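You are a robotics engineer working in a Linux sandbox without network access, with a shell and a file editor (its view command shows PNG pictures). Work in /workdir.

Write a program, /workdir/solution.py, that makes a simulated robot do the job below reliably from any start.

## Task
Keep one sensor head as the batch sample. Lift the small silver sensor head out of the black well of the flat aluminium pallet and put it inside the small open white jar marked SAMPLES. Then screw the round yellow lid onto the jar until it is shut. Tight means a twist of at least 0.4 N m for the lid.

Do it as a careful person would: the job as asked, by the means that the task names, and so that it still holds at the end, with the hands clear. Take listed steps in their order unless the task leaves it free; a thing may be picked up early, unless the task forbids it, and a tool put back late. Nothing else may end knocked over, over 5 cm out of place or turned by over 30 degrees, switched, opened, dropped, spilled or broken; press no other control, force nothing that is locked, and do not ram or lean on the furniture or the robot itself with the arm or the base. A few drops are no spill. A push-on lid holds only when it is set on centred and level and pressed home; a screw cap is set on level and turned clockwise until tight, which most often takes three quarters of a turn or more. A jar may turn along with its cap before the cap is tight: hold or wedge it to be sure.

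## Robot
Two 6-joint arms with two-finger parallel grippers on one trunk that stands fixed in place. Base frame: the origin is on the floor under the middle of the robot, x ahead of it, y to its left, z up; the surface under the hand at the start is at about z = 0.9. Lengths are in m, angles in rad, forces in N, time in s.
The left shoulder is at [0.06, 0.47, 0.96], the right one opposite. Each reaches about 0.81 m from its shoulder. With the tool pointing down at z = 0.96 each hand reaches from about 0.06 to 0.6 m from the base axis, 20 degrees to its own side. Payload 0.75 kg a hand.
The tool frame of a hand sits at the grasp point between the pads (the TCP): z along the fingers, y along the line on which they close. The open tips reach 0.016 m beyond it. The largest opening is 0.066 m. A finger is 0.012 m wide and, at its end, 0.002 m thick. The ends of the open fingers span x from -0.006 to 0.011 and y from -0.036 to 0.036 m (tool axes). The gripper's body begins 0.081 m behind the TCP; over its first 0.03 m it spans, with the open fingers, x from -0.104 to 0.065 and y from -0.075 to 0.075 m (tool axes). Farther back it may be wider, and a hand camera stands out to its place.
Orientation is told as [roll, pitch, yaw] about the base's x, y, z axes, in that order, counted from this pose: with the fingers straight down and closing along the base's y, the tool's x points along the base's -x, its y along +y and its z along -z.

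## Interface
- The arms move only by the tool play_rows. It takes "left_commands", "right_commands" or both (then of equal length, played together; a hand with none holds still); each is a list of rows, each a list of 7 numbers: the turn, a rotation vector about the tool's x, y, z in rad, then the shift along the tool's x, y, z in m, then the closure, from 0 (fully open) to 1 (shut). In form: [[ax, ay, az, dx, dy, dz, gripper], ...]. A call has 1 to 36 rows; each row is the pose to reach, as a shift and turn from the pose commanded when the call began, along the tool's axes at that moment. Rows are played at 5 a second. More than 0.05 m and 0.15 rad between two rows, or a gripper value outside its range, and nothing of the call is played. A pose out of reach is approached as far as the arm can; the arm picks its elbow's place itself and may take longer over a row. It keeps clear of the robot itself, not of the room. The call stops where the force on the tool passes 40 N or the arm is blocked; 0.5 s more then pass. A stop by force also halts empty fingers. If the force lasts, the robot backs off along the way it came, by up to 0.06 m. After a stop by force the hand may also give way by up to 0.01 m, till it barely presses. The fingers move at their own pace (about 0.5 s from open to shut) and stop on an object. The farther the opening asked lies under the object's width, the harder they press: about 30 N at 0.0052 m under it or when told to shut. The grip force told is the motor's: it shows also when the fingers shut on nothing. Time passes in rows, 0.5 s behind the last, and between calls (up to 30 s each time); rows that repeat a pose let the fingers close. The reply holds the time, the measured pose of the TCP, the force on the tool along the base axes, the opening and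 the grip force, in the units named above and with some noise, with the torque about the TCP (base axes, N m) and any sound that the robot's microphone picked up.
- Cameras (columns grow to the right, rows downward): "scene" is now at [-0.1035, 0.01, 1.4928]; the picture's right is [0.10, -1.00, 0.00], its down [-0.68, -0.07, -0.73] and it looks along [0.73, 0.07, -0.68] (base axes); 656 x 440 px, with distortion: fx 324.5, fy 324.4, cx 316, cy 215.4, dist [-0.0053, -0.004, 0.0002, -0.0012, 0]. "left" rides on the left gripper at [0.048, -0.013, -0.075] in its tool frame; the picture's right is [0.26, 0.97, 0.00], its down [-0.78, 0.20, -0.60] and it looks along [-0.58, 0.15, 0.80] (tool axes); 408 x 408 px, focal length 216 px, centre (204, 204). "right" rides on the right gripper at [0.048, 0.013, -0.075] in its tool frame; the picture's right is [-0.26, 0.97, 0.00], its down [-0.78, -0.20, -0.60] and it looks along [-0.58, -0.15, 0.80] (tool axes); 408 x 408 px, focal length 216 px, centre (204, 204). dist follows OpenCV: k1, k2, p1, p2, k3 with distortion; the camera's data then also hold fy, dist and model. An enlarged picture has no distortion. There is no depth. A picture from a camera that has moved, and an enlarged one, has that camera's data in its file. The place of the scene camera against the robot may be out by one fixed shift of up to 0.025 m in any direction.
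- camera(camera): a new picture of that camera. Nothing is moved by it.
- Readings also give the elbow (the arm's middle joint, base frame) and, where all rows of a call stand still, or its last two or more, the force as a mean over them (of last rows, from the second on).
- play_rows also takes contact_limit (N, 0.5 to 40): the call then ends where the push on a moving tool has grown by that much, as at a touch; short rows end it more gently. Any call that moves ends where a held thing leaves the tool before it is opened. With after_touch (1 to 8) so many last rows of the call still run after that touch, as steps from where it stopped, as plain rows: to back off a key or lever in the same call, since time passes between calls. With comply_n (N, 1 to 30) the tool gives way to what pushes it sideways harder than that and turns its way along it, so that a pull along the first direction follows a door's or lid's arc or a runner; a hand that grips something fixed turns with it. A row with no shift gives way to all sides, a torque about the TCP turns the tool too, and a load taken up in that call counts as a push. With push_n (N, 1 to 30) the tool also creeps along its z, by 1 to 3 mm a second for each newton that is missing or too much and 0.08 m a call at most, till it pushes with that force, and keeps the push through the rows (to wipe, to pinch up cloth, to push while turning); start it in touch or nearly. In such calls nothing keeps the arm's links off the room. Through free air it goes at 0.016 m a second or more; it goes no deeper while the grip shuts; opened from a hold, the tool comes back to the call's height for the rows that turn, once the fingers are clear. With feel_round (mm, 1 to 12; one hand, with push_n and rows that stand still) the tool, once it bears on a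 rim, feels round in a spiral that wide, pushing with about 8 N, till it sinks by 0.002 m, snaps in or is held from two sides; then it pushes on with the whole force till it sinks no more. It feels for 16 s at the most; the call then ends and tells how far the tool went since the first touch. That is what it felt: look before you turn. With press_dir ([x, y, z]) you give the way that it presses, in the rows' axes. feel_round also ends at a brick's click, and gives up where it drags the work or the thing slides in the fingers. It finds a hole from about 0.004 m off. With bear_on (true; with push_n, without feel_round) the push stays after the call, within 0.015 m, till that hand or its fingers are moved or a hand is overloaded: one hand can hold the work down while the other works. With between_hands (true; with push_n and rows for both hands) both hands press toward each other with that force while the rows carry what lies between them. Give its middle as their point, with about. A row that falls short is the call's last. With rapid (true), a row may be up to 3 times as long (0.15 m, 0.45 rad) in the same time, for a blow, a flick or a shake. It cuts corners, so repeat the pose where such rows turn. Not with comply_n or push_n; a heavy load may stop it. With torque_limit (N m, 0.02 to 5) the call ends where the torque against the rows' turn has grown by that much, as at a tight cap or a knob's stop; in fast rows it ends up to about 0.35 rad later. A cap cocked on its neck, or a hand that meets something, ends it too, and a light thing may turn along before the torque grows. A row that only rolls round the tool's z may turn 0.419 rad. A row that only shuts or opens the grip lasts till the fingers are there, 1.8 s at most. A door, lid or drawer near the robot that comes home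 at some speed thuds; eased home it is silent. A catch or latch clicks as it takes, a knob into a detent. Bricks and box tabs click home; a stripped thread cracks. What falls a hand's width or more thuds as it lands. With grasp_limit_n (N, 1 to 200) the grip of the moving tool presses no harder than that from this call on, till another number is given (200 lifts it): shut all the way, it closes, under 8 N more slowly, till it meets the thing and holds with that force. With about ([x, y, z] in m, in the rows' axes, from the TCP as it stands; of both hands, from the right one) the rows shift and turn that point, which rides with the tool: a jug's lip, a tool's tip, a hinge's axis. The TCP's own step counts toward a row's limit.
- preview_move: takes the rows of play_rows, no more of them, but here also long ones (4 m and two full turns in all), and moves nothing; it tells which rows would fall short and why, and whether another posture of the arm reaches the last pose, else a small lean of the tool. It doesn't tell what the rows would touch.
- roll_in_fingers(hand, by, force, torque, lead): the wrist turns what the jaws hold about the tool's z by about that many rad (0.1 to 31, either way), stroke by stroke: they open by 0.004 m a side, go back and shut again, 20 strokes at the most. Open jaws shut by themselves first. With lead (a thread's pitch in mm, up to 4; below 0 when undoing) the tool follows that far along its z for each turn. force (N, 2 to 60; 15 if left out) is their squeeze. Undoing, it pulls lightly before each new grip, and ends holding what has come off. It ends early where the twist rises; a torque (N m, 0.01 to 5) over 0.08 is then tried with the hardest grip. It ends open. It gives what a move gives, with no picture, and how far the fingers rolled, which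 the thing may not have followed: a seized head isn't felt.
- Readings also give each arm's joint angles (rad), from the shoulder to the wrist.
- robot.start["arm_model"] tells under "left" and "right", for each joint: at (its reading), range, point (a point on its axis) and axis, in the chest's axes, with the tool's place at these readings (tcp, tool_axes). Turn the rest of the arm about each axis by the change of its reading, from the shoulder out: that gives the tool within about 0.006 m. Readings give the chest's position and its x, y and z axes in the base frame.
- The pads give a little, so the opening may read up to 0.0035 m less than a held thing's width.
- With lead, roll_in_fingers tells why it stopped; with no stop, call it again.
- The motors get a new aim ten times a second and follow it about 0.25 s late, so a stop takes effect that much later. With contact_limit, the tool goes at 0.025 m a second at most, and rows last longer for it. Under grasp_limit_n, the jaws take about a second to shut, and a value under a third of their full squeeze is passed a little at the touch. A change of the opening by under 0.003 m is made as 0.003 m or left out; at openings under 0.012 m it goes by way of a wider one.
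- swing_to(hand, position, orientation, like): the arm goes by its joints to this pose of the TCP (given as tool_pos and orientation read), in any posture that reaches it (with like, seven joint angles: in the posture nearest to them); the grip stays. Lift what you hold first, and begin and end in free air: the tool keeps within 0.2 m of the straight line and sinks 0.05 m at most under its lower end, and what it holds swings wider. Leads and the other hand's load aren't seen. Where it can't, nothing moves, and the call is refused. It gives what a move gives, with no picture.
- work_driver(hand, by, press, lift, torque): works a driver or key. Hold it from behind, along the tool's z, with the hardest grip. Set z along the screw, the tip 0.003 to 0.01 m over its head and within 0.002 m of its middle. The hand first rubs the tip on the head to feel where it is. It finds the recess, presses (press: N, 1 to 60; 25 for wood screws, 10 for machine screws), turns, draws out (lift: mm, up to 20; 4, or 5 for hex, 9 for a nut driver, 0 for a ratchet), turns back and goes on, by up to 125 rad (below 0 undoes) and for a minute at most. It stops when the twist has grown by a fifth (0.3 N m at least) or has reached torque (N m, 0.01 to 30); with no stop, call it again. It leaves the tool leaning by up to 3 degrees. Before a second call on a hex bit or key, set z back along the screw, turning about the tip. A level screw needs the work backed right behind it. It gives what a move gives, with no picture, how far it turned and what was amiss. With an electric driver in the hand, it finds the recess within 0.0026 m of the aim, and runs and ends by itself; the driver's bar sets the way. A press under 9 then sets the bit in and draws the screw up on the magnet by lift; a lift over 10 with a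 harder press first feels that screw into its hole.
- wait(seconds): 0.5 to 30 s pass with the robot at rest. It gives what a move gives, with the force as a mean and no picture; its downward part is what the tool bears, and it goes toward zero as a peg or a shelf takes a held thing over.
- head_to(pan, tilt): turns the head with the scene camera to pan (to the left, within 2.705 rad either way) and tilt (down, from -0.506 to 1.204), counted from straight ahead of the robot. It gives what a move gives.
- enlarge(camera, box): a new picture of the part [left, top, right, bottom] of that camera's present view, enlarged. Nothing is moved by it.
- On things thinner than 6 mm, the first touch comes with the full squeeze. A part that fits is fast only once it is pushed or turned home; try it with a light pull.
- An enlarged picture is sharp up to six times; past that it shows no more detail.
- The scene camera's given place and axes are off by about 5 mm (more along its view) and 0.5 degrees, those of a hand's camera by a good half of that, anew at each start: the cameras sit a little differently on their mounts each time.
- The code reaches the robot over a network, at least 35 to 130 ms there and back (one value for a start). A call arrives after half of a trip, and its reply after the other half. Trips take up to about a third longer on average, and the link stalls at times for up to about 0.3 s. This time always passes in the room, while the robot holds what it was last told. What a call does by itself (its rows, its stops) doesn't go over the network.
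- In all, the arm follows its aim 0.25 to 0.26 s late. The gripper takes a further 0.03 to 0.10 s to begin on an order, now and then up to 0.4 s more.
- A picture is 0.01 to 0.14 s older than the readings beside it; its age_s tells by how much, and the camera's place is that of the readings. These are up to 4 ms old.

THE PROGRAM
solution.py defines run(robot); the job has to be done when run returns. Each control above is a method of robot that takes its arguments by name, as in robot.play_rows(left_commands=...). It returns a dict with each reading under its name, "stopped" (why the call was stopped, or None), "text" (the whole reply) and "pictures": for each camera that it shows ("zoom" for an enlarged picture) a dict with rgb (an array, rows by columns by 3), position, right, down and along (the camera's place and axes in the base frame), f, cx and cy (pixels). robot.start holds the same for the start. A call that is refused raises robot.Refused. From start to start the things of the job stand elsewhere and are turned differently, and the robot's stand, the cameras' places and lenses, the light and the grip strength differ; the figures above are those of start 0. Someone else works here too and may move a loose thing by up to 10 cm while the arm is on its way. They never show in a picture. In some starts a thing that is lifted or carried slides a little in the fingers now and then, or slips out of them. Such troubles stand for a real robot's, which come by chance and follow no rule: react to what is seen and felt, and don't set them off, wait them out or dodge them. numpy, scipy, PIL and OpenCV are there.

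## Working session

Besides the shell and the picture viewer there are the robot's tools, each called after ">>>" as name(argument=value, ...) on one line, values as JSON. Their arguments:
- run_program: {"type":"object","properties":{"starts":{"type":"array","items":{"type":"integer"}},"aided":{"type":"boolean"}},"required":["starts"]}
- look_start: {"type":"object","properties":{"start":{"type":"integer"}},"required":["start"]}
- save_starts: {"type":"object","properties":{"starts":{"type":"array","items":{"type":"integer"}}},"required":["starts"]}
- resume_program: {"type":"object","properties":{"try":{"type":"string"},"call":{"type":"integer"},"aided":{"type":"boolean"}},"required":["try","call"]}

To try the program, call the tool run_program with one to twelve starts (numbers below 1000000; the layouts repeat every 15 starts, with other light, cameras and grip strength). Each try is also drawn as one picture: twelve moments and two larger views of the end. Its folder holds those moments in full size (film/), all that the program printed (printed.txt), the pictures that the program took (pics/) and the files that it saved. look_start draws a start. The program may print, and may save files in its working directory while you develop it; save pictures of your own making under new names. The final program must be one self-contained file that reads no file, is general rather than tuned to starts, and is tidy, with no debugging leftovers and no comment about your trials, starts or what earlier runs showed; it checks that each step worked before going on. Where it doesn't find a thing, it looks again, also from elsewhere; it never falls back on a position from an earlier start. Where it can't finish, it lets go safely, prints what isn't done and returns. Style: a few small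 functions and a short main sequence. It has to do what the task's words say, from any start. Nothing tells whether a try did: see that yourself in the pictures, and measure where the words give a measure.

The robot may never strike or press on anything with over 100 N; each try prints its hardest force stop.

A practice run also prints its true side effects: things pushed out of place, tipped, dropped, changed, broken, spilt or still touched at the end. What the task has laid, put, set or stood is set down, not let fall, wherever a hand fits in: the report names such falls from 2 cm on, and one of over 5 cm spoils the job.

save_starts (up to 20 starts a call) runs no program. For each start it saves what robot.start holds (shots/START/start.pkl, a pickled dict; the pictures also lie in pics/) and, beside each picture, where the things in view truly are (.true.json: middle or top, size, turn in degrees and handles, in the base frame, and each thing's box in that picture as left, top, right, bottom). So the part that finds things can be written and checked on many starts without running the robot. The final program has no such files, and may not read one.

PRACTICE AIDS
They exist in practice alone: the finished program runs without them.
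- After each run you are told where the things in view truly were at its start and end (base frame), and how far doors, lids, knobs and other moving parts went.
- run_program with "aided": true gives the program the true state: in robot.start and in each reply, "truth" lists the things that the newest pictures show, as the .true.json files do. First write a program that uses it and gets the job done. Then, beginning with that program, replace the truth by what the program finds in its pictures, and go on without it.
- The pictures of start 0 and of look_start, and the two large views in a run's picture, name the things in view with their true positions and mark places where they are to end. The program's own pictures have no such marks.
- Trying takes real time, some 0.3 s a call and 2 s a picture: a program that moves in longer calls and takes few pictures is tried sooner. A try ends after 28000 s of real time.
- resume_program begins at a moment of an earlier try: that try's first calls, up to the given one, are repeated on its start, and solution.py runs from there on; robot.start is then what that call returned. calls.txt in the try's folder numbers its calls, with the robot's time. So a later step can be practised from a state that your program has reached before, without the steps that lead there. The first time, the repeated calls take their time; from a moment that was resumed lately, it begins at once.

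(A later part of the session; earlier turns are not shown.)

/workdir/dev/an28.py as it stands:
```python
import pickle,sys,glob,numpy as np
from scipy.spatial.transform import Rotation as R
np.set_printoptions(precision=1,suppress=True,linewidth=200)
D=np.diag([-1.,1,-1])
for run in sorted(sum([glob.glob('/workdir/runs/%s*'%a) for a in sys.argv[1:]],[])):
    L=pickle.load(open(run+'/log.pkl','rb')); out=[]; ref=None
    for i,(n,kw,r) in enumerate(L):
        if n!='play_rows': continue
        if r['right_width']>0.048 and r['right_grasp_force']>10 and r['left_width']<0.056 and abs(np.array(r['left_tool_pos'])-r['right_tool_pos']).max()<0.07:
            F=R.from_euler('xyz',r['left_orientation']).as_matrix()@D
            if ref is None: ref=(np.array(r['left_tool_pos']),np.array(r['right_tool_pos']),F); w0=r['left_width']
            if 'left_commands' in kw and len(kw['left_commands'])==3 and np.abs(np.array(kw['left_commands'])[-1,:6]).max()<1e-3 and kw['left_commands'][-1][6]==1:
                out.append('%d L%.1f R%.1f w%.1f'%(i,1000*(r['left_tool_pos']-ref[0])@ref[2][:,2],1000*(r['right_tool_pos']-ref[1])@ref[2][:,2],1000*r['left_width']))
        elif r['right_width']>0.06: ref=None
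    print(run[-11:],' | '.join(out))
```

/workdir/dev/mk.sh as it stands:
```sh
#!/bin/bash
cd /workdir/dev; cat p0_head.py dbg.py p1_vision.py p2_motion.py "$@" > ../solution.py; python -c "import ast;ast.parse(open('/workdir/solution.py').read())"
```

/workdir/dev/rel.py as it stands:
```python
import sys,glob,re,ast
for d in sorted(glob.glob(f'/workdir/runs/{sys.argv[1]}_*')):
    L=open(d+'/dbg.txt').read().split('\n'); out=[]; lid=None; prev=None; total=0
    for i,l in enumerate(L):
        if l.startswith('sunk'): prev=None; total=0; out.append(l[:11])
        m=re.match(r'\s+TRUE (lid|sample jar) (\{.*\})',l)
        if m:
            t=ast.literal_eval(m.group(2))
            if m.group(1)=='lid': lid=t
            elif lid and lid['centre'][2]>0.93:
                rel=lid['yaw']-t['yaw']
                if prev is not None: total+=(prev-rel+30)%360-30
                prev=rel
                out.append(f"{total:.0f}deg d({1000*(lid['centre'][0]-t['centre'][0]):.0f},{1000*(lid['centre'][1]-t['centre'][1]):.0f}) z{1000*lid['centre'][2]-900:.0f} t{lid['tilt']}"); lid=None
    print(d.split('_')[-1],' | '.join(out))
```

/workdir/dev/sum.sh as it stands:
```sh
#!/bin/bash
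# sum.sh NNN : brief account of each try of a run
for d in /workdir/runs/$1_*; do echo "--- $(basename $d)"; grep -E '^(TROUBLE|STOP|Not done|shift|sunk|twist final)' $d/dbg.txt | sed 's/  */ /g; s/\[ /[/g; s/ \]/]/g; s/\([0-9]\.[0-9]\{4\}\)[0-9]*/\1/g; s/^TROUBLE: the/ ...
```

```bash
cd /workdir; for d in runs/031_*; do echo $d; grep -E "^(DROP|TROUBLE|off)" $d/dbg.txt | cut -c1-150; done
```

```text
runs/031_start10
TROUBLE the sensor head has been moved
runs/031_start12
off [ 0.0009 -0.0012 -0.0008]
DROP head from [0.365 0.055 1.005] lands [-0.001  0.004] tilt 0 z [0.9, 0.91]
TROUBLE miss
TROUBLE miss
TROUBLE miss
TROUBLE miss
TROUBLE miss
TROUBLE miss
DROP lid from [0.402 0.203 1.024] lands [0.002 0.001] tilt 0 z [0.9, 0.912]
DROP lid from [0.401 0.204 1.022] lands [0. 0.] tilt 0 z [0.9, 0.912]
DROP lid from [0.402 0.202 1.032] lands [0.001 0.001] tilt 0 z [0.9, 0.912]
DROP lid from [0.402 0.203 0.997] lands [0.001 0.   ] tilt 0 z [0.9, 0.912]
runs/031_start2
off [ 0.0021 -0.0032  0.0067]
DROP head from [ 0.454 -0.03   1.01 ] lands [-0.     0.005] tilt 0 z [0.916, 0.926]
DROP head from [ 0.443 -0.004  1.001] lands [0.009 0.013] tilt 90 z [0.916, 0.929]
DROP head from [0.423 0.004 0.996] lands [0.083 0.002] tilt 180 z [0.916, 0.926]
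TROUBLE stopped in row 5 (right hand): the force on the tool passed its limit at 40 N (the readings are from after the stop); the commanded pose is no
DROP head from [0.391 0.042 0.981] lands [-0.023  0.02 ] tilt 0 z [0.912, 0.922]
TROUBLE miss
TROUBLE miss
DROP lid from [0.403 0.201 1.029] lands [-0.007 -0.008] tilt 0 z [0.9, 0.912]
DROP lid from [0.404 0.2   1.018] lands [-0.007 -0.007] tilt 0 z [0.9, 0.912]
DROP lid from [0.404 0.202 1.032] lands [-0.007 -0.007] tilt 0 z [0.9, 0.912]
DROP lid from [0.406 0.203 1.024] lands [-0.007 -0.006] tilt 0 z [0.9, 0.912]
runs/031_start7
off [0.0007 0.0013 0.0026]
DROP head from [0.394 0.009 0.988] lands [-0.004  0.113] tilt 180 z [0.9, 0.91]
DROP head from [ 0.405 -0.005  0.997] lands [0.002 0.002] tilt 180 z [0.912, 0.922]
DROP head from [ 0.426 -0.048  0.992] lands [ 0.019 -0.005] tilt 90 z [0.916, 0.929]
DROP head from [ 0.393 -0.006  0.997] lands [0.014 0.048] tilt 90 z [0.9, 0.913]
DROP head from [0.368 0.043 1.012] lands [0.007 0.037] tilt 90 z [0.9, 0.913]
TROUBLE miss
DROP head from [ 0.393 -0.003  1.   ] lands [ 0.019 -0.006] tilt 180 z [0.9, 0.91]
DROP lid from [0.395 0.161 1.016] lands [-0.001 -0.022] tilt 0 z [0.9, 0.912]
DROP lid from [0.397 0.162 1.001] lands [-0.004 -0.004] tilt 0 z [0.9, 0.912]
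DROP lid from [0.398 0.161 0.997] lands [-0.004 -0.005] tilt 0 z [0.9, 0.912]
DROP lid from [0.398 0.161 1.003] lands [-0.004 -0.004] tilt 0 z [0.9, 0.912]
```

```bash
cd /workdir/dev; ./mk.sh p3_task.py; for i in 0 1 2 3; do cp p${i}_*[dnk].py /tmp/ 2>/dev/null; done; cp p1_vision.py p1_d.py; cp p2_motion.py p2_d.py; cp p3_task.py p3_d.py
```

```text
(no output)
```

>>> run_program(starts=[63,72,73,74,75,76,78,79,81,84], aided=true)

```text
start 63: the program ran to its end; ended at 339 s after 286 calls; force stops 0; side effects: none; picture: runs/032_start63/film.png
truly, at the start (base frame, m): sensor head middle [0.47, -0.09, 0.921], turned -90.0 degrees; sample jar middle [0.433, 0.075, 0.924], turned 91.0 degrees; lid middle [0.41, 0.15, 0.906], turned -90.0 degrees; conveyor pallet middle [0.47, -0.09, 0.912], turned -90.0 degrees; red emergency stop button middle [0.548, 0.295, 0.965], slid to 0.0 (shut 0.0, open 0.006); blue reset button middle [0.553, 0.375, 0.95], slid to -0.0 (shut 0.0, open 0.003); main switch middle [0.607, 0.285, 0.954], turned to 90.0 degrees (shut 0.0, open 90.0); conveyor switch middle [0.607, 0.345, 0.954], turned to 0.0 degrees (shut 0.0, open 70.0); top right drawer middle [0.427, -0.018, 0.748], slid to 0.0 (shut 0.0, open 0.36); transfer switch middle [0.607, 0.405, 0.954], turned to 0.0 degrees (shut 0.0, open 70.0); cure time dial middle [0.72, 0.13, 1.019], turned to 0.0 degrees (shut 0.0, open 110.0)
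truly, at the end (base frame, m): sample jar middle [0.431, 0.073, 0.924], turned 34.0 degrees; red emergency stop button middle [0.548, 0.295, 0.965], slid to 0.0 (shut 0.0, open 0.006); blue reset button middle [0.553, 0.375, 0.95], slid to -0.0 (shut 0.0, open 0.003); white gauge button middle [0.553, 0.475, 0.95], slid to -0.0 (shut 0.0, open 0.003); lid middle [0.431, 0.073, 0.946], turned -15.0 degrees; conveyor switch middle [0.607, 0.345, 0.954], turned to 0.0 degrees (shut 0.0, open 70.0); transfer switch middle [0.607, 0.405, 0.954], turned to 0.0 degrees (shut 0.0, open 70.0); main switch middle [0.607, 0.285, 0.954], turned to 90.0 degrees (shut 0.0, open 90.0); glue dose dial middle [0.607, 0.465, 0.954], turned to 55.0 degrees (shut 0.0, open 110.0); conveyor pallet middle [0.47, -0.09, 0.912], turned -90.0 degrees
truly, parts that move: red emergency stop button slides from 0 (shut) to 6 (open) mm: 0 at the start, 0 to 0 on the way, 0 at the end; blue reset button slides from 0 (shut) to 3 (open) mm: -0 at the start, -0 to -0 on the way, -0 at the end; main switch turns from 0 (shut) to 90 (open) degrees: 90 at the start, 90 to 90 on the way, 90 at the end; conveyor switch turns from 0 (shut) to 70 (open) degrees: 0 at the start, 0 to 0 on the way, 0 at the end; top right drawer slides from 0 (shut) to 360 (open) mm: 0 at the start, 0 to 0 on the way, 0 at the end; transfer switch turns from 0 (shut) to 70 (open) degrees: 0 at the start, 0 to 0 on the way, 0 at the end; cure time dial turns from 0 (shut) to 110 (open) degrees: 0 at the start, 0 to 0 on the way, 0 at the end; glue dose dial turns from 0 (shut) to 110 (open) degrees: 55 at the start, 55 to 55 on the way, 55 at the end

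start 72: the program ran to its end; ended at 230 s after 198 calls; force stops 0; side effects: none; picture: runs/032_start72/film.png
truly, at the start (base frame, m): sensor head middle [0.47, -0.04, 0.921], turned -90.0 degrees; sample jar middle [0.317, 0.106, 0.924], turned -81.0 degrees; lid middle [0.41, 0.2, 0.906], turned -90.0 degrees; conveyor pallet middle [0.47, -0.04, 0.912], turned -90.0 degrees; red emergency stop button middle [0.548, 0.345, 0.965], slid to 0.0 (shut 0.0, open 0.006); blue reset button middle [0.553, 0.425, 0.95], slid to -0.0 (shut 0.0, open 0.003); main switch middle [0.607, 0.335, 0.954], turned to 90.0 degrees (shut 0.0, open 90.0); black camera button middle [0.553, 0.475, 0.95], slid to -0.0 (shut 0.0, open 0.003); conveyor switch middle [0.607, 0.395, 0.954], turned to 0.0 degrees (shut 0.0, open 70.0); transfer switch middle [0.607, 0.455, 0.954], turned to 0.0 degrees (shut 0.0, open 70.0); white gauge button middle [0.553, 0.525, 0.95], slid to -0.0 (shut 0.0, open 0.003); glue dose dial middle [0.607, 0.515, 0.954], turned to 55.0 degrees (shut 0.0, open 110.0); top right drawer middle [0.427, 0.032, 0.748], slid to 0.0 (shut 0.0, open 0.36); green glue button middle [0.553, 0.575, 0.95], slid to -0.0 (shut 0.0, open 0.003); cure time dial middle [0.72, 0.18, 1.019], turned to 0.0 degrees (shut 0.0, open 110.0)
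truly, at the end (base frame, m): sample jar middle [0.313, 0.117, 0.924], turned -107.0 degrees; lid middle [0.313, 0.117, 0.946], turned 45.0 degrees; red emergency stop button middle [0.548, 0.345, 0.965], slid to 0.0 (shut 0.0, open 0.006); blue reset button middle [0.553, 0.425, 0.95], slid to -0.0 (shut 0.0, open 0.003); black camera button middle [0.553, 0.475, 0.95], slid to -0.0 (shut 0.0, open 0.003); main switch middle [0.607, 0.335, 0.954], turned to 90.0 degrees (shut 0.0, open 90.0); conveyor switch middle [0.607, 0.395, 0.954], turned to 0.0 degrees (shut 0.0, open 70.0); transfer switch middle [0.607, 0.455, 0.954], turned to 0.0 degrees (shut 0.0, open 70.0); green glue button middle [0.553, 0.575, 0.95], slid to -0.0 (shut 0.0, open 0.003); glue dose dial middle [0.607, 0.515, 0.954], turned to 55.0 degrees (shut 0.0, open 110.0)
truly, parts that move: red emergency stop button slides from 0 (shut) to 6 (open) mm: 0 at the start, 0 to 0 on the way, 0 at the end; blue reset button slides from 0 (shut) to 3 (open) mm: -0 at the start, -0 to -0 on the way, -0 at the end; main switch turns from 0 (shut) to 90 (open) degrees: 90 at the start, 90 to 90 on the way, 90 at the end; black camera button slides from 0 (shut) to 3 (open) mm: -0 at the start, -0 to -0 on the way, -0 at the end; conveyor switch turns from 0 (shut) to 70 (open) degrees: 0 at the start, 0 to 0 on the way, 0 at the end; transfer switch turns from 0 (shut) to 70 (open) degrees: 0 at the start, 0 to 0 on the way, 0 at the end; white gauge button slides from 0 (shut) to 3 (open) mm: -0 at the start, -0 to -0 on the way, -0 at the end; glue dose dial turns from 0 (shut) to 110 (open) degrees: 55 at the start, 55 to 55 on the way, 55 at the end

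start 73: the program ran to its end; ended at 506 s after 414 calls; force stops 0; side effects: none; picture: runs/032_start73/film.png
truly, at the start (base frame, m): sensor head middle [0.47, -0.14, 0.921], turned -90.0 degrees; sample jar middle [0.335, -0.028, 0.924], turned 22.0 degrees; lid middle [0.41, 0.1, 0.906], turned -90.0 degrees; conveyor pallet middle [0.47, -0.14, 0.912], turned -90.0 degrees; red emergency stop button middle [0.548, 0.245, 0.965], slid to 0.0 (shut 0.0, open 0.006); main switch middle [0.607, 0.235, 0.954], turned to 90.0 degrees (shut 0.0, open 90.0); blue reset button middle [0.553, 0.325, 0.95], slid to -0.0 (shut 0.0, open 0.003); top right drawer middle [0.427, -0.068, 0.748], slid to 0.0 (shut 0.0, open 0.36); conveyor switch middle [0.607, 0.295, 0.954], turned to 0.0 degrees (shut 0.0, open 70.0); black camera button middle [0.553, 0.375, 0.95], slid to -0.0 (shut 0.0, open 0.003)
truly, at the end (base frame, m): sample jar middle [0.329, -0.031, 0.924], turned -26.0 degrees; black camera button middle [0.553, 0.375, 0.95], slid to -0.0 (shut 0.0, open 0.003); blue reset button middle [0.553, 0.325, 0.95], slid to -0.0 (shut 0.0, open 0.003); white gauge button middle [0.553, 0.425, 0.95], slid to -0.0 (shut 0.0, open 0.003); red emergency stop button middle [0.548, 0.245, 0.965], slid to 0.0 (shut 0.0, open 0.006); green glue button middle [0.553, 0.475, 0.95], slid to -0.0 (shut 0.0, open 0.003); transfer switch middle [0.607, 0.355, 0.954], turned to 0.0 degrees (shut 0.0, open 70.0); glue dose dial middle [0.607, 0.415, 0.954], turned to 55.0 degrees (shut 0.0, open 110.0); conveyor switch middle [0.607, 0.295, 0.954], turned to 0.0 degrees (shut 0.0, open 70.0); conveyor pallet middle [0.47, -0.14, 0.912], turned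 -90.0 degrees; shuttle switch middle [0.607, 0.475, 0.954], turned to 0.0 degrees (shut 0.0, open 70.0); main switch middle [0.607, 0.235, 0.954], turned to 90.0 degrees (shut 0.0, open 90.0); lid middle [0.329, -0.031, 0.946], turned 19.0 degrees
truly, parts that move: red emergency stop button slides from 0 (shut) to 6 (open) mm: 0 at the start, 0 to 0 on the way, 0 at the end; main switch turns from 0 (shut) to 90 (open) degrees: 90 at the start, 90 to 90 on the way, 90 at the end; blue reset button slides from 0 (shut) to 3 (open) mm: -0 at the start, -0 to -0 on the way, -0 at the end; top right drawer slides from 0 (shut) to 360 (open) mm: 0 at the start, 0 to 0 on the way, 0 at the end; conveyor switch turns from 0 (shut) to 70 (open) degrees: 0 at the start, 0 to 0 on the way, 0 at the end; black camera button slides from 0 (shut) to 3 (open) mm: -0 at the start, -0 to -0 on the way, -0 at the end; white gauge button slides from 0 (shut) to 3 (open) mm: -0 at the start, -0 to -0 on the way, -0 at the end; green glue button slides from 0 (shut) to 3 (open) mm: -0 at the start, -0 to -0 on the way, -0 at the end

start 74: the program ran to its end; ended at 248 s after 206 calls; force stops 0; side effects: none; picture: runs/032_start74/film.png
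truly, at the start (base frame, m): sensor head middle [0.47, -0.09, 0.921], turned -90.0 degrees; sample jar middle [0.334, 0.128, 0.924], turned -108.0 degrees; lid middle [0.41, 0.15, 0.906], turned -90.0 degrees; red emergency stop button middle [0.548, 0.295, 0.965], slid to 0.0 (shut 0.0, open 0.006); blue reset button middle [0.553, 0.375, 0.95], slid to -0.0 (shut 0.0, open 0.003); main switch middle [0.607, 0.285, 0.954], turned to 90.0 degrees (shut 0.0, open 90.0); black camera button middle [0.553, 0.425, 0.95], slid to -0.0 (shut 0.0, open 0.003); conveyor switch middle [0.607, 0.345, 0.954], turned to 0.0 degrees (shut 0.0, open 70.0); transfer switch middle [0.607, 0.405, 0.954], turned to 0.0 degrees (shut 0.0, open 70.0); white gauge button middle [0.553, 0.475, 0.95], slid to -0.0 (shut 0.0, open 0.003); conveyor pallet middle [0.47, -0.09, 0.912], turned -90.0 degrees; glue dose dial middle [0.607, 0.465, 0.954], turned to 55.0 degrees (shut 0.0, open 110.0)
truly, at the end (base frame, m): sample jar middle [0.332, 0.126, 0.924], turned -157.0 degrees; lid middle [0.332, 0.126, 0.946], turned 53.0 degrees; red emergency stop button middle [0.548, 0.295, 0.965], slid to 0.0 (shut 0.0, open 0.006); blue reset button middle [0.553, 0.375, 0.95], slid to -0.0 (shut 0.0, open 0.003); black camera button middle [0.553, 0.425, 0.95], slid to -0.0 (shut 0.0, open 0.003); white gauge button middle [0.553, 0.475, 0.95], slid to -0.0 (shut 0.0, open 0.003); conveyor switch middle [0.607, 0.345, 0.954], turned to 0.0 degrees (shut 0.0, open 70.0); transfer switch middle [0.607, 0.405, 0.954], turned to 0.0 degrees (shut 0.0, open 70.0); main switch middle [0.607, 0.285, 0.954], turned to 90.0 degrees (shut 0.0, open 90.0); glue dose dial middle [0.607, 0.465,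 0.954], turned to 55.0 degrees (shut 0.0, open 110.0); conveyor pallet middle [0.47, -0.09, 0.912], turned -90.0 degrees
truly, parts that move: red emergency stop button slides from 0 (shut) to 6 (open) mm: 0 at the start, 0 to 0 on the way, 0 at the end; blue reset button slides from 0 (shut) to 3 (open) mm: -0 at the start, -0 to -0 on the way, -0 at the end; main switch turns from 0 (shut) to 90 (open) degrees: 90 at the start, 90 to 90 on the way, 90 at the end; black camera button slides from 0 (shut) to 3 (open) mm: -0 at the start, -0 to -0 on the way, -0 at the end; conveyor switch turns from 0 (shut) to 70 (open) degrees: 0 at the start, 0 to 0 on the way, 0 at the end; transfer switch turns from 0 (shut) to 70 (open) degrees: 0 at the start, 0 to 0 on the way, 0 at the end; white gauge button slides from 0 (shut) to 3 (open) mm: -0 at the start, -0 to -0 on the way, -0 at the end; glue dose dial turns from 0 (shut) to 110 (open) degrees: 55 at the start, 55 to 55 on the way, 55 at the end

start 75: the program ran to its end; ended at 339 s after 281 calls; force stops 0; side effects: none; picture: runs/032_start75/film.png
truly, at the start (base frame, m): sensor head middle [0.47, -0.09, 0.921], turned -90.0 degrees; sample jar middle [0.406, 0.063, 0.924], turned -39.0 degrees; lid middle [0.41, 0.15, 0.906], turned -90.0 degrees; conveyor pallet middle [0.47, -0.09, 0.912], turned -90.0 degrees; red emergency stop button middle [0.548, 0.295, 0.965], slid to 0.0 (shut 0.0, open 0.006); main switch middle [0.607, 0.285, 0.954], turned to 90.0 degrees (shut 0.0, open 90.0); blue reset button middle [0.553, 0.375, 0.95], slid to -0.0 (shut 0.0, open 0.003); conveyor switch middle [0.607, 0.345, 0.954], turned to 0.0 degrees (shut 0.0, open 70.0); black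 camera button middle [0.553, 0.425, 0.95], slid to -0.0 (shut 0.0, open 0.003); top right drawer middle [0.427, -0.018, 0.748], slid to 0.0 (shut 0.0, open 0.36); transfer switch middle [0.607, 0.405, 0.954], turned to 0.0 degrees (shut 0.0, open 70.0); cure time dial middle [0.72, 0.13, 1.019], turned to 0.0 degrees (shut 0.0, open 110.0); white gauge button middle [0.553, 0.475, 0.95], slid to -0.0 (shut 0.0, open 0.003); purple start button middle [0.72, 0.04, 1.015], slid to -0.0 (shut 0.0, open 0.003)
truly, at the end (base frame, m): sample jar middle [0.412, 0.059, 0.924], turned -145.0 degrees; red emergency stop button middle [0.548, 0.295, 0.965], slid to 0.0 (shut 0.0, open 0.006); blue reset button middle [0.553, 0.375, 0.95], slid to -0.0 (shut 0.0, open 0.003); black camera button middle [0.553, 0.425, 0.95], slid to -0.0 (shut 0.0, open 0.003); white gauge button middle [0.553, 0.475, 0.95], slid to -0.0 (shut 0.0, open 0.003); lid middle [0.412, 0.059, 0.946], turned -61.0 degrees; conveyor switch middle [0.607, 0.345, 0.954], turned to 0.0 degrees (shut 0.0, open 70.0); transfer switch middle [0.607, 0.405, 0.954], turned to 0.0 degrees (shut 0.0, open 70.0); main switch middle [0.607, 0.285, 0.954], turned to 90.0 degrees (shut 0.0, open 90.0); glue dose dial middle [0.607, 0.465, 0.954], turned to 55.0 degrees (shut 0.0, open 110.0); conveyor pallet middle [0.47, -0.09, 0.912], turned -90.0 degrees
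truly, parts that move: red emergency stop button slides from 0 (shut) to 6 (open) mm: 0 at the start, 0 to 0 on the way, 0 at the end; main switch turns from 0 (shut) to 90 (open) degrees: 90 at the start, 90 to 90 on the way, 90 at the end; blue reset button slides from 0 (shut) to 3 (open) mm: -0 at the start, -0 to -0 on the way, -0 at the end; conveyor switch turns from 0 (shut) to 70 (open) degrees: 0 at the start, 0 to 0 on the way, 0 at the end; black camera button slides from 0 (shut) to 3 (open) mm: -0 at the start, -0 to -0 on the way, -0 at the end; top right drawer slides from 0 (shut) to 360 (open) mm: 0 at the start, 0 to 0 on the way, 0 at the end; transfer switch turns from 0 (shut) to 70 (open) degrees: 0 at the start, 0 to 0 on the way, 0 at the end; cure time dial turns from 0 (shut) to 110 (open) degrees: 0 at the start, 0 to 0 on the way, 0 at the end

start 76: the program ran to its end; ended at 378 s after 308 calls; force stops 0; side effects: none; picture: runs/032_start76/film.png
truly, at the start (base frame, m): sensor head middle [0.47, -0.14, 0.921], turned -90.0 degrees; sample jar middle [0.379, 0.007, 0.924], turned 18.0 degrees; lid middle [0.41, 0.1, 0.906], turned -90.0 degrees; red emergency stop button middle [0.548, 0.245, 0.965], slid to 0.0 (shut 0.0, open 0.006); conveyor pallet middle [0.47, -0.14, 0.912], turned -90.0 degrees; blue reset button middle [0.553, 0.325, 0.95], slid to -0.0 (shut 0.0, open 0.003); main switch middle [0.607, 0.235, 0.954], turned to 90.0 degrees (shut 0.0, open 90.0); conveyor switch middle [0.607, 0.295, 0.954], turned to 0.0 degrees (shut 0.0, open 70.0); black camera button middle [0.553, 0.375, 0.95], slid to -0.0 (shut 0.0, open 0.003)
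truly, at the end (base frame, m): sample jar middle [0.475, -0.003, 0.924], turned -152.0 degrees; black camera button middle [0.553, 0.375, 0.95], slid to -0.0 (shut 0.0, open 0.003); blue reset button middle [0.553, 0.325, 0.95], slid to -0.0 (shut 0.0, open 0.003); white gauge button middle [0.553, 0.425, 0.95], slid to -0.0 (shut 0.0, open 0.003); red emergency stop button middle [0.548, 0.245, 0.965], slid to 0.0 (shut 0.0, open 0.006); green glue button middle [0.553, 0.475, 0.95], slid to -0.0 (shut 0.0, open 0.003); transfer switch middle [0.607, 0.355, 0.954], turned to 0.0 degrees (shut 0.0, open 70.0); glue dose dial middle [0.607, 0.415, 0.954], turned to 55.0 degrees (shut 0.0, open 110.0); conveyor switch middle [0.607, 0.295, 0.954], turned to 0.0 degrees (shut 0.0, open 70.0); conveyor pallet middle [0.47, -0.14, 0.912], turned -90.0 degrees; shuttle switch middle [0.607, 0.475, 0.954], turned to 0.0 degrees (shut 0.0, open 70.0); main switch middle [0.607, 0.235, 0.954], turned to 90.0 degrees (shut 0.0, open 90.0)
truly, parts that move: red emergency stop button slides from 0 (shut) to 6 (open) mm: 0 at the start, 0 to 0 on the way, 0 at the end; blue reset button slides from 0 (shut) to 3 (open) mm: -0 at the start, -0 to -0 on the way, -0 at the end; main switch turns from 0 (shut) to 90 (open) degrees: 90 at the start, 90 to 90 on the way, 90 at the end; conveyor switch turns from 0 (shut) to 70 (open) degrees: 0 at the start, 0 to 0 on the way, 0 at the end; black camera button slides from 0 (shut) to 3 (open) mm: -0 at the start, -0 to -0 on the way, -0 at the end; white gauge button slides from 0 (shut) to 3 (open) mm: -0 at the start, -0 to -0 on the way, -0 at the end; green glue button slides from 0 (shut) to 3 (open) mm: -0 at the start, -0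 to -0 on the way, -0 at the end; transfer switch turns from 0 (shut) to 70 (open) degrees: 0 at the start, 0 to 0 on the way, 0 at the end

start 78: the program ran to its end; ended at 411 s after 325 calls; force stops 0; side effects: none; picture: runs/032_start78/film.png
truly, at the start (base frame, m): sensor head middle [0.47, -0.09, 0.921], turned -90.0 degrees; sample jar middle [0.433, 0.075, 0.924], turned 91.0 degrees; lid middle [0.41, 0.15, 0.906], turned -90.0 degrees; conveyor pallet middle [0.47, -0.09, 0.912], turned -90.0 degrees; red emergency stop button middle [0.548, 0.295, 0.965], slid to 0.0 (shut 0.0, open 0.006); blue reset button middle [0.553, 0.375, 0.95], slid to -0.0 (shut 0.0, open 0.003); main switch middle [0.607, 0.285, 0.954], turned to 90.0 degrees (shut 0.0, open 90.0); conveyor switch middle [0.607, 0.345, 0.954], turned to 0.0 degrees (shut 0.0, open 70.0); top right drawer middle [0.427, -0.018, 0.748], slid to 0.0 (shut 0.0, open 0.36); transfer switch middle [0.607, 0.405, 0.954], turned to 0.0 degrees (shut 0.0, open 70.0); white gauge button middle [0.553, 0.475, 0.95], slid to -0.0 (shut 0.0, open 0.003)
truly, at the end (base frame, m): sample jar middle [0.363, 0.149, 0.924], turned 5.0 degrees; lid middle [0.363, 0.149, 0.946], turned 4.0 degrees; red emergency stop button middle [0.548, 0.295, 0.965], slid to 0.0 (shut 0.0, open 0.006); blue reset button middle [0.553, 0.375, 0.95], slid to -0.0 (shut 0.0, open 0.003); black camera button middle [0.553, 0.425, 0.95], slid to -0.0 (shut 0.0, open 0.003); white gauge button middle [0.553, 0.475, 0.95], slid to -0.0 (shut 0.0, open 0.003); conveyor switch middle [0.607, 0.345, 0.954], turned to 0.0 degrees (shut 0.0, open 70.0); transfer switch middle [0.607, 0.405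, 0.954], turned to 0.0 degrees (shut 0.0, open 70.0); main switch middle [0.607, 0.285, 0.954], turned to 90.0 degrees (shut 0.0, open 90.0); glue dose dial middle [0.607, 0.465, 0.954], turned to 55.0 degrees (shut 0.0, open 110.0); conveyor pallet middle [0.47, -0.09, 0.912], turned -90.0 degrees
truly, parts that move: red emergency stop button slides from 0 (shut) to 6 (open) mm: 0 at the start, 0 to 0 on the way, 0 at the end; blue reset button slides from 0 (shut) to 3 (open) mm: -0 at the start, -0 to -0 on the way, -0 at the end; main switch turns from 0 (shut) to 90 (open) degrees: 90 at the start, 90 to 90 on the way, 90 at the end; conveyor switch turns from 0 (shut) to 70 (open) degrees: 0 at the start, 0 to 0 on the way, 0 at the end; top right drawer slides from 0 (shut) to 360 (open) mm: 0 at the start, 0 to 0 on the way, 0 at the end; transfer switch turns from 0 (shut) to 70 (open) degrees: 0 at the start, 0 to 0 on the way, 0 at the end; white gauge button slides from 0 (shut) to 3 (open) mm: -0 at the start, -0 to -0 on the way, -0 at the end; green glue button slides from 0 (shut) to 3 (open) mm: -0 at the start, -0 to -0 on the way, -0 at the end

start 79: the program ran to its end; ended at 272 s after 232 calls; force stops 0; side effects: none; picture: runs/032_start79/film.png
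truly, at the start (base frame, m): sensor head middle [0.52, -0.14, 0.921], turned -90.0 degrees; sample jar middle [0.389, 0.06, 0.924], turned -154.0 degrees; lid middle [0.46, 0.1, 0.906], turned -90.0 degrees; conveyor pallet middle [0.52, -0.14, 0.912], turned -90.0 degrees; red emergency stop button middle [0.598, 0.245, 0.965], slid to 0.0 (shut 0.0, open 0.006); top right drawer middle [0.477, -0.068, 0.748], slid to 0.0 (shut 0.0, open 0.36); blue reset button middle [0.603, 0.325, 0.95], slid to -0.0 (shut 0.0, open 0.003)
truly, at the end (base frame, m): sample jar middle [0.389, 0.067, 0.924], turned 99.0 degrees; lid middle [0.389, 0.067, 0.946], turned -22.0 degrees; black camera button middle [0.603, 0.375, 0.95], slid to -0.0 (shut 0.0, open 0.003); blue reset button middle [0.603, 0.325, 0.95], slid to -0.0 (shut 0.0, open 0.003); red emergency stop button middle [0.598, 0.245, 0.965], slid to 0.0 (shut 0.0, open 0.006); white gauge button middle [0.603, 0.425, 0.95], slid to -0.0 (shut 0.0, open 0.003); green glue button middle [0.603, 0.475, 0.95], slid to -0.0 (shut 0.0, open 0.003); conveyor pallet middle [0.52, -0.14, 0.912], turned -90.0 degrees; transfer switch middle [0.657, 0.355, 0.954], turned to 0.0 degrees (shut 0.0, open 70.0); glue dose dial middle [0.657, 0.415, 0.954], turned to 55.0 degrees (shut 0.0, open 110.0); conveyor switch middle [0.657, 0.295, 0.954], turned to 0.0 degrees (shut 0.0, open 70.0); shuttle switch middle [0.657, 0.475, 0.954], turned to 0.0 degrees (shut 0.0, open 70.0); main switch middle [0.657, 0.235, 0.954], turned to 90.0 degrees (shut 0.0, open 90.0)
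truly, parts that move: red emergency stop button slides from 0 (shut) to 6 (open) mm: 0 at the start, 0 to 0 on the way, 0 at the end; top right drawer slides from 0 (shut) to 360 (open) mm: 0 at the start, 0 to 0 on the way, 0 at the end; blue reset button slides from 0 (shut) to 3 (open) mm: -0 at the start, -0 to -0 on the way, -0 at the end; black camera button slides from 0 (shut) to 3 (open) mm: -0 at the start, -0 to -0 on the way, -0 at the end; white gauge button slides from 0 (shut) to 3 (open) mm: -0 at the start, -0 to -0 on the way, -0 at the end; green glue button slides from 0 (shut) to 3 (open) mm: -0 at the start, -0 to -0 on the way, -0 at the end; transfer switch turns from 0 (shut) to 70 (open) degrees: 0 at the start, 0 to 0 on the way, 0 at the end; conveyor switch turns from 0 (shut) to 70 (open) degrees: 0 at the start, 0 to 0 on the way, 0 at the end

start 81: the program ran to its end; ended at 375 s after 349 calls; force stops 0; side effects: none; picture: runs/032_start81/film.png
truly, at the start (base frame, m): sensor head middle [0.47, -0.19, 0.921], turned -90.0 degrees; sample jar middle [0.322, -0.095, 0.924], turned 30.0 degrees; lid middle [0.41, 0.05, 0.906], turned -90.0 degrees; conveyor pallet middle [0.47, -0.19, 0.912], turned -90.0 degrees; red emergency stop button middle [0.548, 0.195, 0.965], slid to 0.0 (shut 0.0, open 0.006); blue reset button middle [0.553, 0.275, 0.95], slid to -0.0 (shut 0.0, open 0.003); main switch middle [0.607, 0.185, 0.954], turned to 90.0 degrees (shut 0.0, open 90.0); conveyor switch middle [0.607, 0.245, 0.954], turned to 0.0 degrees (shut 0.0, open 70.0); black camera button middle [0.553, 0.325, 0.95], slid to -0.0 (shut 0.0, open 0.003); transfer switch middle [0.607, 0.305, 0.954],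 turned to 0.0 degrees (shut 0.0, open 70.0); white gauge button middle [0.553, 0.375, 0.95], slid to -0.0 (shut 0.0, open 0.003); top right drawer middle [0.427, -0.118, 0.748], slid to 0.0 (shut 0.0, open 0.36)
truly, at the end (base frame, m): sample jar middle [0.302, -0.177, 0.924], turned -55.0 degrees; lid middle [0.302, -0.177, 0.946], turned -13.0 degrees; white gauge button middle [0.553, 0.375, 0.95], slid to -0.0 (shut 0.0, open 0.003); black camera button middle [0.553, 0.325, 0.95], slid to -0.0 (shut 0.0, open 0.003); green glue button middle [0.553, 0.425, 0.95], slid to -0.0 (shut 0.0, open 0.003); blue reset button middle [0.553, 0.275, 0.95], slid to -0.0 (shut 0.0, open 0.003); conveyor pallet middle [0.47, -0.19, 0.912], turned -90.0 degrees; red emergency stop button middle [0.548, 0.195, 0.965], slid to 0.0 (shut 0.0, open 0.006); glue dose dial middle [0.607, 0.365, 0.954], turned to 55.0 degrees (shut 0.0, open 110.0); shuttle switch middle [0.607, 0.425, 0.954], turned to 0.0 degrees (shut 0.0, open 70.0); transfer switch middle [0.607, 0.305, 0.954], turned to 0.0 degrees (shut 0.0, open 70.0); conveyor switch middle [0.607, 0.245, 0.954], turned to 0.0 degrees (shut 0.0, open 70.0); main switch middle [0.607, 0.185, 0.954], turned to 90.0 degrees (shut 0.0, open 90.0); purge cup middle [0.55, 0.61, 0.915], turned -90.0 degrees
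truly, parts that move: red emergency stop button slides from 0 (shut) to 6 (open) mm: 0 at the start, 0 to 0 on the way, 0 at the end; blue reset button slides from 0 (shut) to 3 (open) mm: -0 at the start, -0 to -0 on the way, -0 at the end; main switch turns from 0 (shut) to 90 (open) degrees: 90 at the start, 90 to 90 on the way, 90 at the end; conveyor switch turns from 0 (shut) to 70 (open) degrees: 0 at the start, 0 to 0 on the way, 0 at the end; black camera button slides from 0 (shut) to 3 (open) mm: -0 at the start, -0 to -0 on the way, -0 at the end; transfer switch turns from 0 (shut) to 70 (open) degrees: 0 at the start, 0 to 0 on the way, 0 at the end; white gauge button slides from 0 (shut) to 3 (open) mm: -0 at the start, -0 to -0 on the way, -0 at the end; top right drawer slides from 0 (shut) to 360 (open) mm: 0 at the start, 0 to 0 on the way, 0 at the end

start 84: the program ran to its end; ended at 332 s after 293 calls; force stops 0; side effects: none; picture: runs/032_start84/film.png
truly, at the start (base frame, m): sensor head middle [0.47, -0.19, 0.921], turned -90.0 degrees; sample jar middle [0.317, -0.012, 0.924], turned -70.0 degrees; lid middle [0.41, 0.05, 0.906], turned -90.0 degrees; conveyor pallet middle [0.47, -0.19, 0.912], turned -90.0 degrees; red emergency stop button middle [0.548, 0.195, 0.965], slid to 0.0 (shut 0.0, open 0.006); blue reset button middle [0.553, 0.275, 0.95], slid to -0.0 (shut 0.0, open 0.003); main switch middle [0.607, 0.185, 0.954], turned to 90.0 degrees (shut 0.0, open 90.0); black camera button middle [0.553, 0.325, 0.95], slid to -0.0 (shut 0.0, open 0.003); conveyor switch middle [0.607, 0.245, 0.954], turned to 0.0 degrees (shut 0.0, open 70.0); top right drawer middle [0.427, -0.118, 0.748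], slid to 0.0 (shut 0.0, open 0.36); transfer switch middle [0.607, 0.305, 0.954], turned to 0.0 degrees (shut 0.0, open 70.0); white gauge button middle [0.553, 0.375, 0.95], slid to -0.0 (shut 0.0, open 0.003)
truly, at the end (base frame, m): sample jar middle [0.322, -0.024, 0.924], turned -140.0 degrees; white gauge button middle [0.553, 0.375, 0.95], slid to -0.0 (shut 0.0, open 0.003); black camera button middle [0.553, 0.325, 0.95], slid to -0.0 (shut 0.0, open 0.003); green glue button middle [0.553, 0.425, 0.95], slid to -0.0 (shut 0.0, open 0.003); blue reset button middle [0.553, 0.275, 0.95], slid to -0.0 (shut 0.0, open 0.003); red emergency stop button middle [0.548, 0.195, 0.965], slid to 0.0 (shut 0.0, open 0.006); conveyor pallet middle [0.47, -0.19, 0.912], turned -90.0 degrees; glue dose dial middle [0.607, 0.365, 0.954], turned to 55.0 degrees (shut 0.0, open 110.0); transfer switch middle [0.607, 0.305, 0.954], turned to 0.0 degrees (shut 0.0, open 70.0); shuttle switch middle [0.607, 0.425, 0.954], turned to 0.0 degrees (shut 0.0, open 70.0); conveyor switch middle [0.607, 0.245, 0.954], turned to 0.0 degrees (shut 0.0, open 70.0); lid middle [0.322, -0.024, 0.946], turned 28.0 degrees; main switch middle [0.607, 0.185, 0.954], turned to 90.0 degrees (shut 0.0, open 90.0); purge cup middle [0.55, 0.61, 0.915], turned -90.0 degrees
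truly, parts that move: red emergency stop button slides from 0 (shut) to 6 (open) mm: 0 at the start, 0 to 0 on the way, 0 at the end; blue reset button slides from 0 (shut) to 3 (open) mm: -0 at the start, -0 to -0 on the way, -0 at the end; main switch turns from 0 (shut) to 90 (open) degrees: 90 at the start, 90 to 90 on the way, 90 at the end; black camera button slides from 0 (shut) to 3 (open) mm: -0 at the start, -0 to -0 on the way, -0 at the end; conveyor switch turns from 0 (shut) to 70 (open) degrees: 0 at the start, 0 to 0 on the way, 0 at the end; top right drawer slides from 0 (shut) to 360 (open) mm: 0 at the start, 0 to 0 on the way, 0 at the end; transfer switch turns from 0 (shut) to 70 (open) degrees: 0 at the start, 0 to 0 on the way, 0 at the end; white gauge button slides from 0 (shut) to 3 (open) mm: -0 at the start, -0 to -0 on the way, -0 at the end
```

```bash
cd /workdir; dev/sum.sh 032; python dev/rel.py 032 | sed 's/d([-0-9,]*) //g' | cut -c1-220; python dev/an28.py 032
```

```text
--- 032_start63
shift jar [-0.045 -0.005 0.] left|sunk 0.0063|twist final 0.80 lag 0.051|shift shut jar [0.0423 -0.007 -0.] left
--- 032_start72
sunk 0.0058|twist final 0.76 lag 0.051
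--- 032_start73
shift jar [0. 0.055 0.] left|sunk 0.0002|! lid doesn't go onto the neck|! lid has slid in the fingers|sunk 0.0062|STOP left t: 339.1|TROUBLE: stopped in row 2 (left hand): the held thing left the tool; the commanded pose is|twist final 0.78 lag 0.050|shift shut jar [-0.0043 -0.0627 -0.] left
--- 032_start74
sunk 0.0054|twist final 0.59 lag 0.035
--- 032_start75
shift jar [-0.025 0.01 0.] left|sunk 0.0061|twist final 0.79 lag 0.056|shift shut jar [0.0312 -0.0197 -0.] left
--- 032_start76
shift jar [-0.03 0.03 0.] left|! jar has been moved|shift jar [-0.125 0.045 0.] right|sunk 0.0060|twist final 0.81 lag 0.057|shift shut jar [0.1232 -0.0466 -0.] right
--- 032_start78
shift jar [-0.045 -0.005 0.] left|! jar has been moved|shift jar [-0.025 -0.04 0.] left|sunk 0.0042|twist final 0.89 lag 0.058|shift shut jar [0.0207 0.033 -0.] left
--- 032_start79
sunk 0.0057|twist final 0.84 lag 0.056
--- 032_start81
shift jar [0. 0.115 0.] right|! jar has been moved|shift jar [0. 0.195 0.] right|sunk 0.0025|! lid doesn't go onto the neck|sunk 0.0056|twist final 0.75 lag 0.046|shift shut jar [-0.0154 -0.1879 -0.] right
--- 032_start84
shift jar [0. 0.04 0.] left|! sensor head has been moved|sunk 0.0051|twist final 0.78 lag 0.055|shift shut jar [0.001 -0.0614 0.] left
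start63 sunk 0.0063 | 0deg z48 t1 | 136deg z47 t0 | 130deg z50 t27 | 258deg z50 t27 | 262deg z46 t0
start72 sunk 0.0058 | 0deg z49 t1 | 157deg z47 t0 | 152deg z57 t29 | 262deg z56 t27 | 260deg z46 t0
start73 sunk 0.0002 | 0deg z53 t1 | 0deg z66 t1 | sunk 0.0062 | 0deg z49 t2 | 145deg z47 t0 | 143deg z55 t28 | 249deg z46 t0 | 254deg z52 t28 | 265deg z53 t27 | 261deg z46 t0
start74 sunk 0.0054 | 0deg z49 t2 | 165deg z47 t0 | 163deg z52 t28 | 261deg z53 t32 | 261deg z46 t0
start75 sunk 0.0061 | 0deg z49 t2 | 77deg z48 t0 | 70deg z62 t28 | 256deg z58 t29 | 264deg z46 t0
start76 sunk 0.0060 | 0deg z49 t2 | 7deg z48 t0 | 1deg z63 t29 | 264deg z59 t29 | 265deg z46 t0
start78 sunk 0.0042 | 0deg z49 t3 | 108deg z47 t0 | 105deg z53 t28 | 263deg z52 t28 | 263deg z46 t0
start79 sunk 0.0057 | 0deg z49 t3 | 84deg z48 t0 | 85deg z68 t28 | 264deg z63 t28 | 264deg z46 t0
start81 sunk 0.0025 | 0deg z53 t3 | 0deg z69 t3 | sunk 0.0056 | 0deg z49 t4 | 109deg z47 t0 | 110deg z55 t28 | 269deg z54 t28 | 265deg z46 t0
start84 sunk 0.0051 | 0deg z49 t2 | 122deg z47 t0 | 119deg z60 t27 | 261deg z59 t27 | 261deg z46 t0
032_start63 220 L-1.7 R-1.2 w42.5 | 230 L-3.1 R-1.3 w42.5
032_start72 168 L-0.9 R-0.6 w42.7 | 178 L-1.3 R-0.7 w42.7
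032_start73 271 L-5.6 R0.2 w42.0 | 281 L-5.4 R0.7 w42.0
032_start74 169 L-0.9 R-0.8 w42.6 | 186 L-1.5 R0.2 w42.6
032_start75 209 L2.6 R-0.7 w41.8 | 219 L2.4 R0.7 w42.7 | 229 L2.2 R1.3 w42.7
032_start76 217 L0.2 R-0.8 w42.6 | 230 L3.0 R-0.7 w42.6 | 240 L2.1 R-0.5 w42.8 | 250 L1.7 R0.3 w42.7
032_start78 262 L-0.5 R-0.5 w42.7 | 272 L-1.1 R-0.5 w42.7
032_start79 187 L0.5 R1.6 w42.6 | 197 L0.7 R2.4 w42.8 | 207 L0.5 R3.2 w42.4
032_start81 276 L0.8 R-0.7 w42.8 | 286 L0.1 R-0.6 w42.8
032_start84 226 L-0.1 R0.1 w42.2 | 236 L-0.6 R0.4 w42.2
```

```bash
cd /workdir; ls; ls dev; wc -l dev/p*.py; cat dev/mk.sh; cat dev/p0_head.py
```

```text
dev
pics
runs
shots
solution.py
start0
an1.py
an10.py
an11.py
an12.py
an13.py
an14.py
an15.py
an16.py
an17.py
an18.py
an19.py
an2.py
an20.py
an21.py
an22.py
an23.py
an24.py
an25.py
an26.py
an27.py
an28.py
an29.py
an3.py
an4.py
an5.py
an6.py
an7.py
an8.py
an9.py
base.py
common.py
dbg.py
dsheet.py
ks.py
mk.sh
p0_head.py
p1_b.py
p1_c.py
p1_d.py
p1_old.py
p1_vision.py
p2_b.py
p2_c.py
p2_d.py
p2_motion.py
p2_old.py
p3_b.py
p3_c.py
p3_d.py
p3_old.py
p3_task.py
rel.py
sheet.py
show.sh
sum.sh
tw.py
x1.py
x2.py
x3.py
x4.py
x5.py
    45 dev/p0_head.py
   271 dev/p1_b.py
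   304 dev/p1_c.py
   304 dev/p1_d.py
   268 dev/p1_old.py
   304 dev/p1_vision.py
   246 dev/p2_b.py
   254 dev/p2_c.py
   259 dev/p2_d.py
   259 dev/p2_motion.py
   222 dev/p2_old.py
   401 dev/p3_b.py
   454 dev/p3_c.py
   462 dev/p3_d.py
   324 dev/p3_old.py
   462 dev/p3_task.py
  4839 total
#!/bin/bash
cd /workdir/dev; cat p0_head.py dbg.py p1_vision.py p2_motion.py "$@" > ../solution.py; python -c "import ast;ast.parse(open('/workdir/solution.py').read())"
from contextlib import suppress
from itertools import cycle, product

import cv2
import numpy as np
from scipy.ndimage import map_coordinates
from scipy.optimize import least_squares
from scipy.spatial.transform import Rotation

# Sizes of the parts (m).
LID_R, LID_H = 0.0217, 0.012
MOUTH_R, NECK_R, RING_R, JAR_R, JAR_H = 0.0165, 0.0192, 0.022, 0.026, 0.048
RING_DROP, RING_EDGE_DROP = 0.0115, 0.0128
HEAD_SIZE = np.array([0.021, 0.013, 0.010])
WINDOW = np.array([[0.35, 4.15, 0], [-8.55, 4.15, 0], [-8.55, -4.15, 0], [0.35, -4.15, 0]]) / 1000
WELL_H, SHUT_H = 0.016, 0.052
TABLE, FRONT, TILT = 0.9, 0.34, 0.49
FINGERTIP_PINCH, AXIS_PINCH = np.array([0.003, 0, 0.012]), np.array([0.0005, 0, 0.012])
OPENING, HOVER = 0.066, np.array([0.035, 0, 0.1])
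FIRM_TWIST, FULL_TWIST = 0.52, 0.74
WRIST, STRETCH = 0.2, 0.57
FINGER = np.array([[0.011, -0.002, 0.018], [-0.004, -0.002, 0.018], [0.011, 0.005, 0.018], [-0.03, -0.002, -0.06], [0.032, 0.05, -0.055], [-0.03, 0.05, -0.06]])
FINGERTIP = np.array([[-3.9, 0, 4], [-1.6, 0, 16], [8.5, 0, 16], [8.5, 1.6, 16], [10.5, 8.3, 4]]) / 1000
CAMERA_AXES = ("right", "down", "along")
PARKED = {"left": [0.28, 0.36, 1.13], "right": [0.28, -0.38, 1.13]}
JOINTS = [0, 1, 3, 4, 5, 6]
# How far a joint's aim may lead it (rad): the least and the most, for turning down and up in angle.
LEAD_LIMITS = np.array([[[-15, -110, -30, -15, -20, -15], [-15, -10, -30, -15, -20, -15]],
                        [[15, -15, 20, 15, 15, 15], [15, 20, 20, 15, 15, 15]]]) / 1000
UP = np.array([0.0, 0.0, 1.0])
DOWN_POSE = np.diag([-1.0, 1.0, -1.0])


def unit(v):
    return v / np.linalg.norm(v, axis=-1, keepdims=True)


def rot(vector):
    return Rotation.from_rotvec(vector).as_matrix()


def rotvec(matrix):
    return Rotation.from_matrix(matrix).as_rotvec()
```

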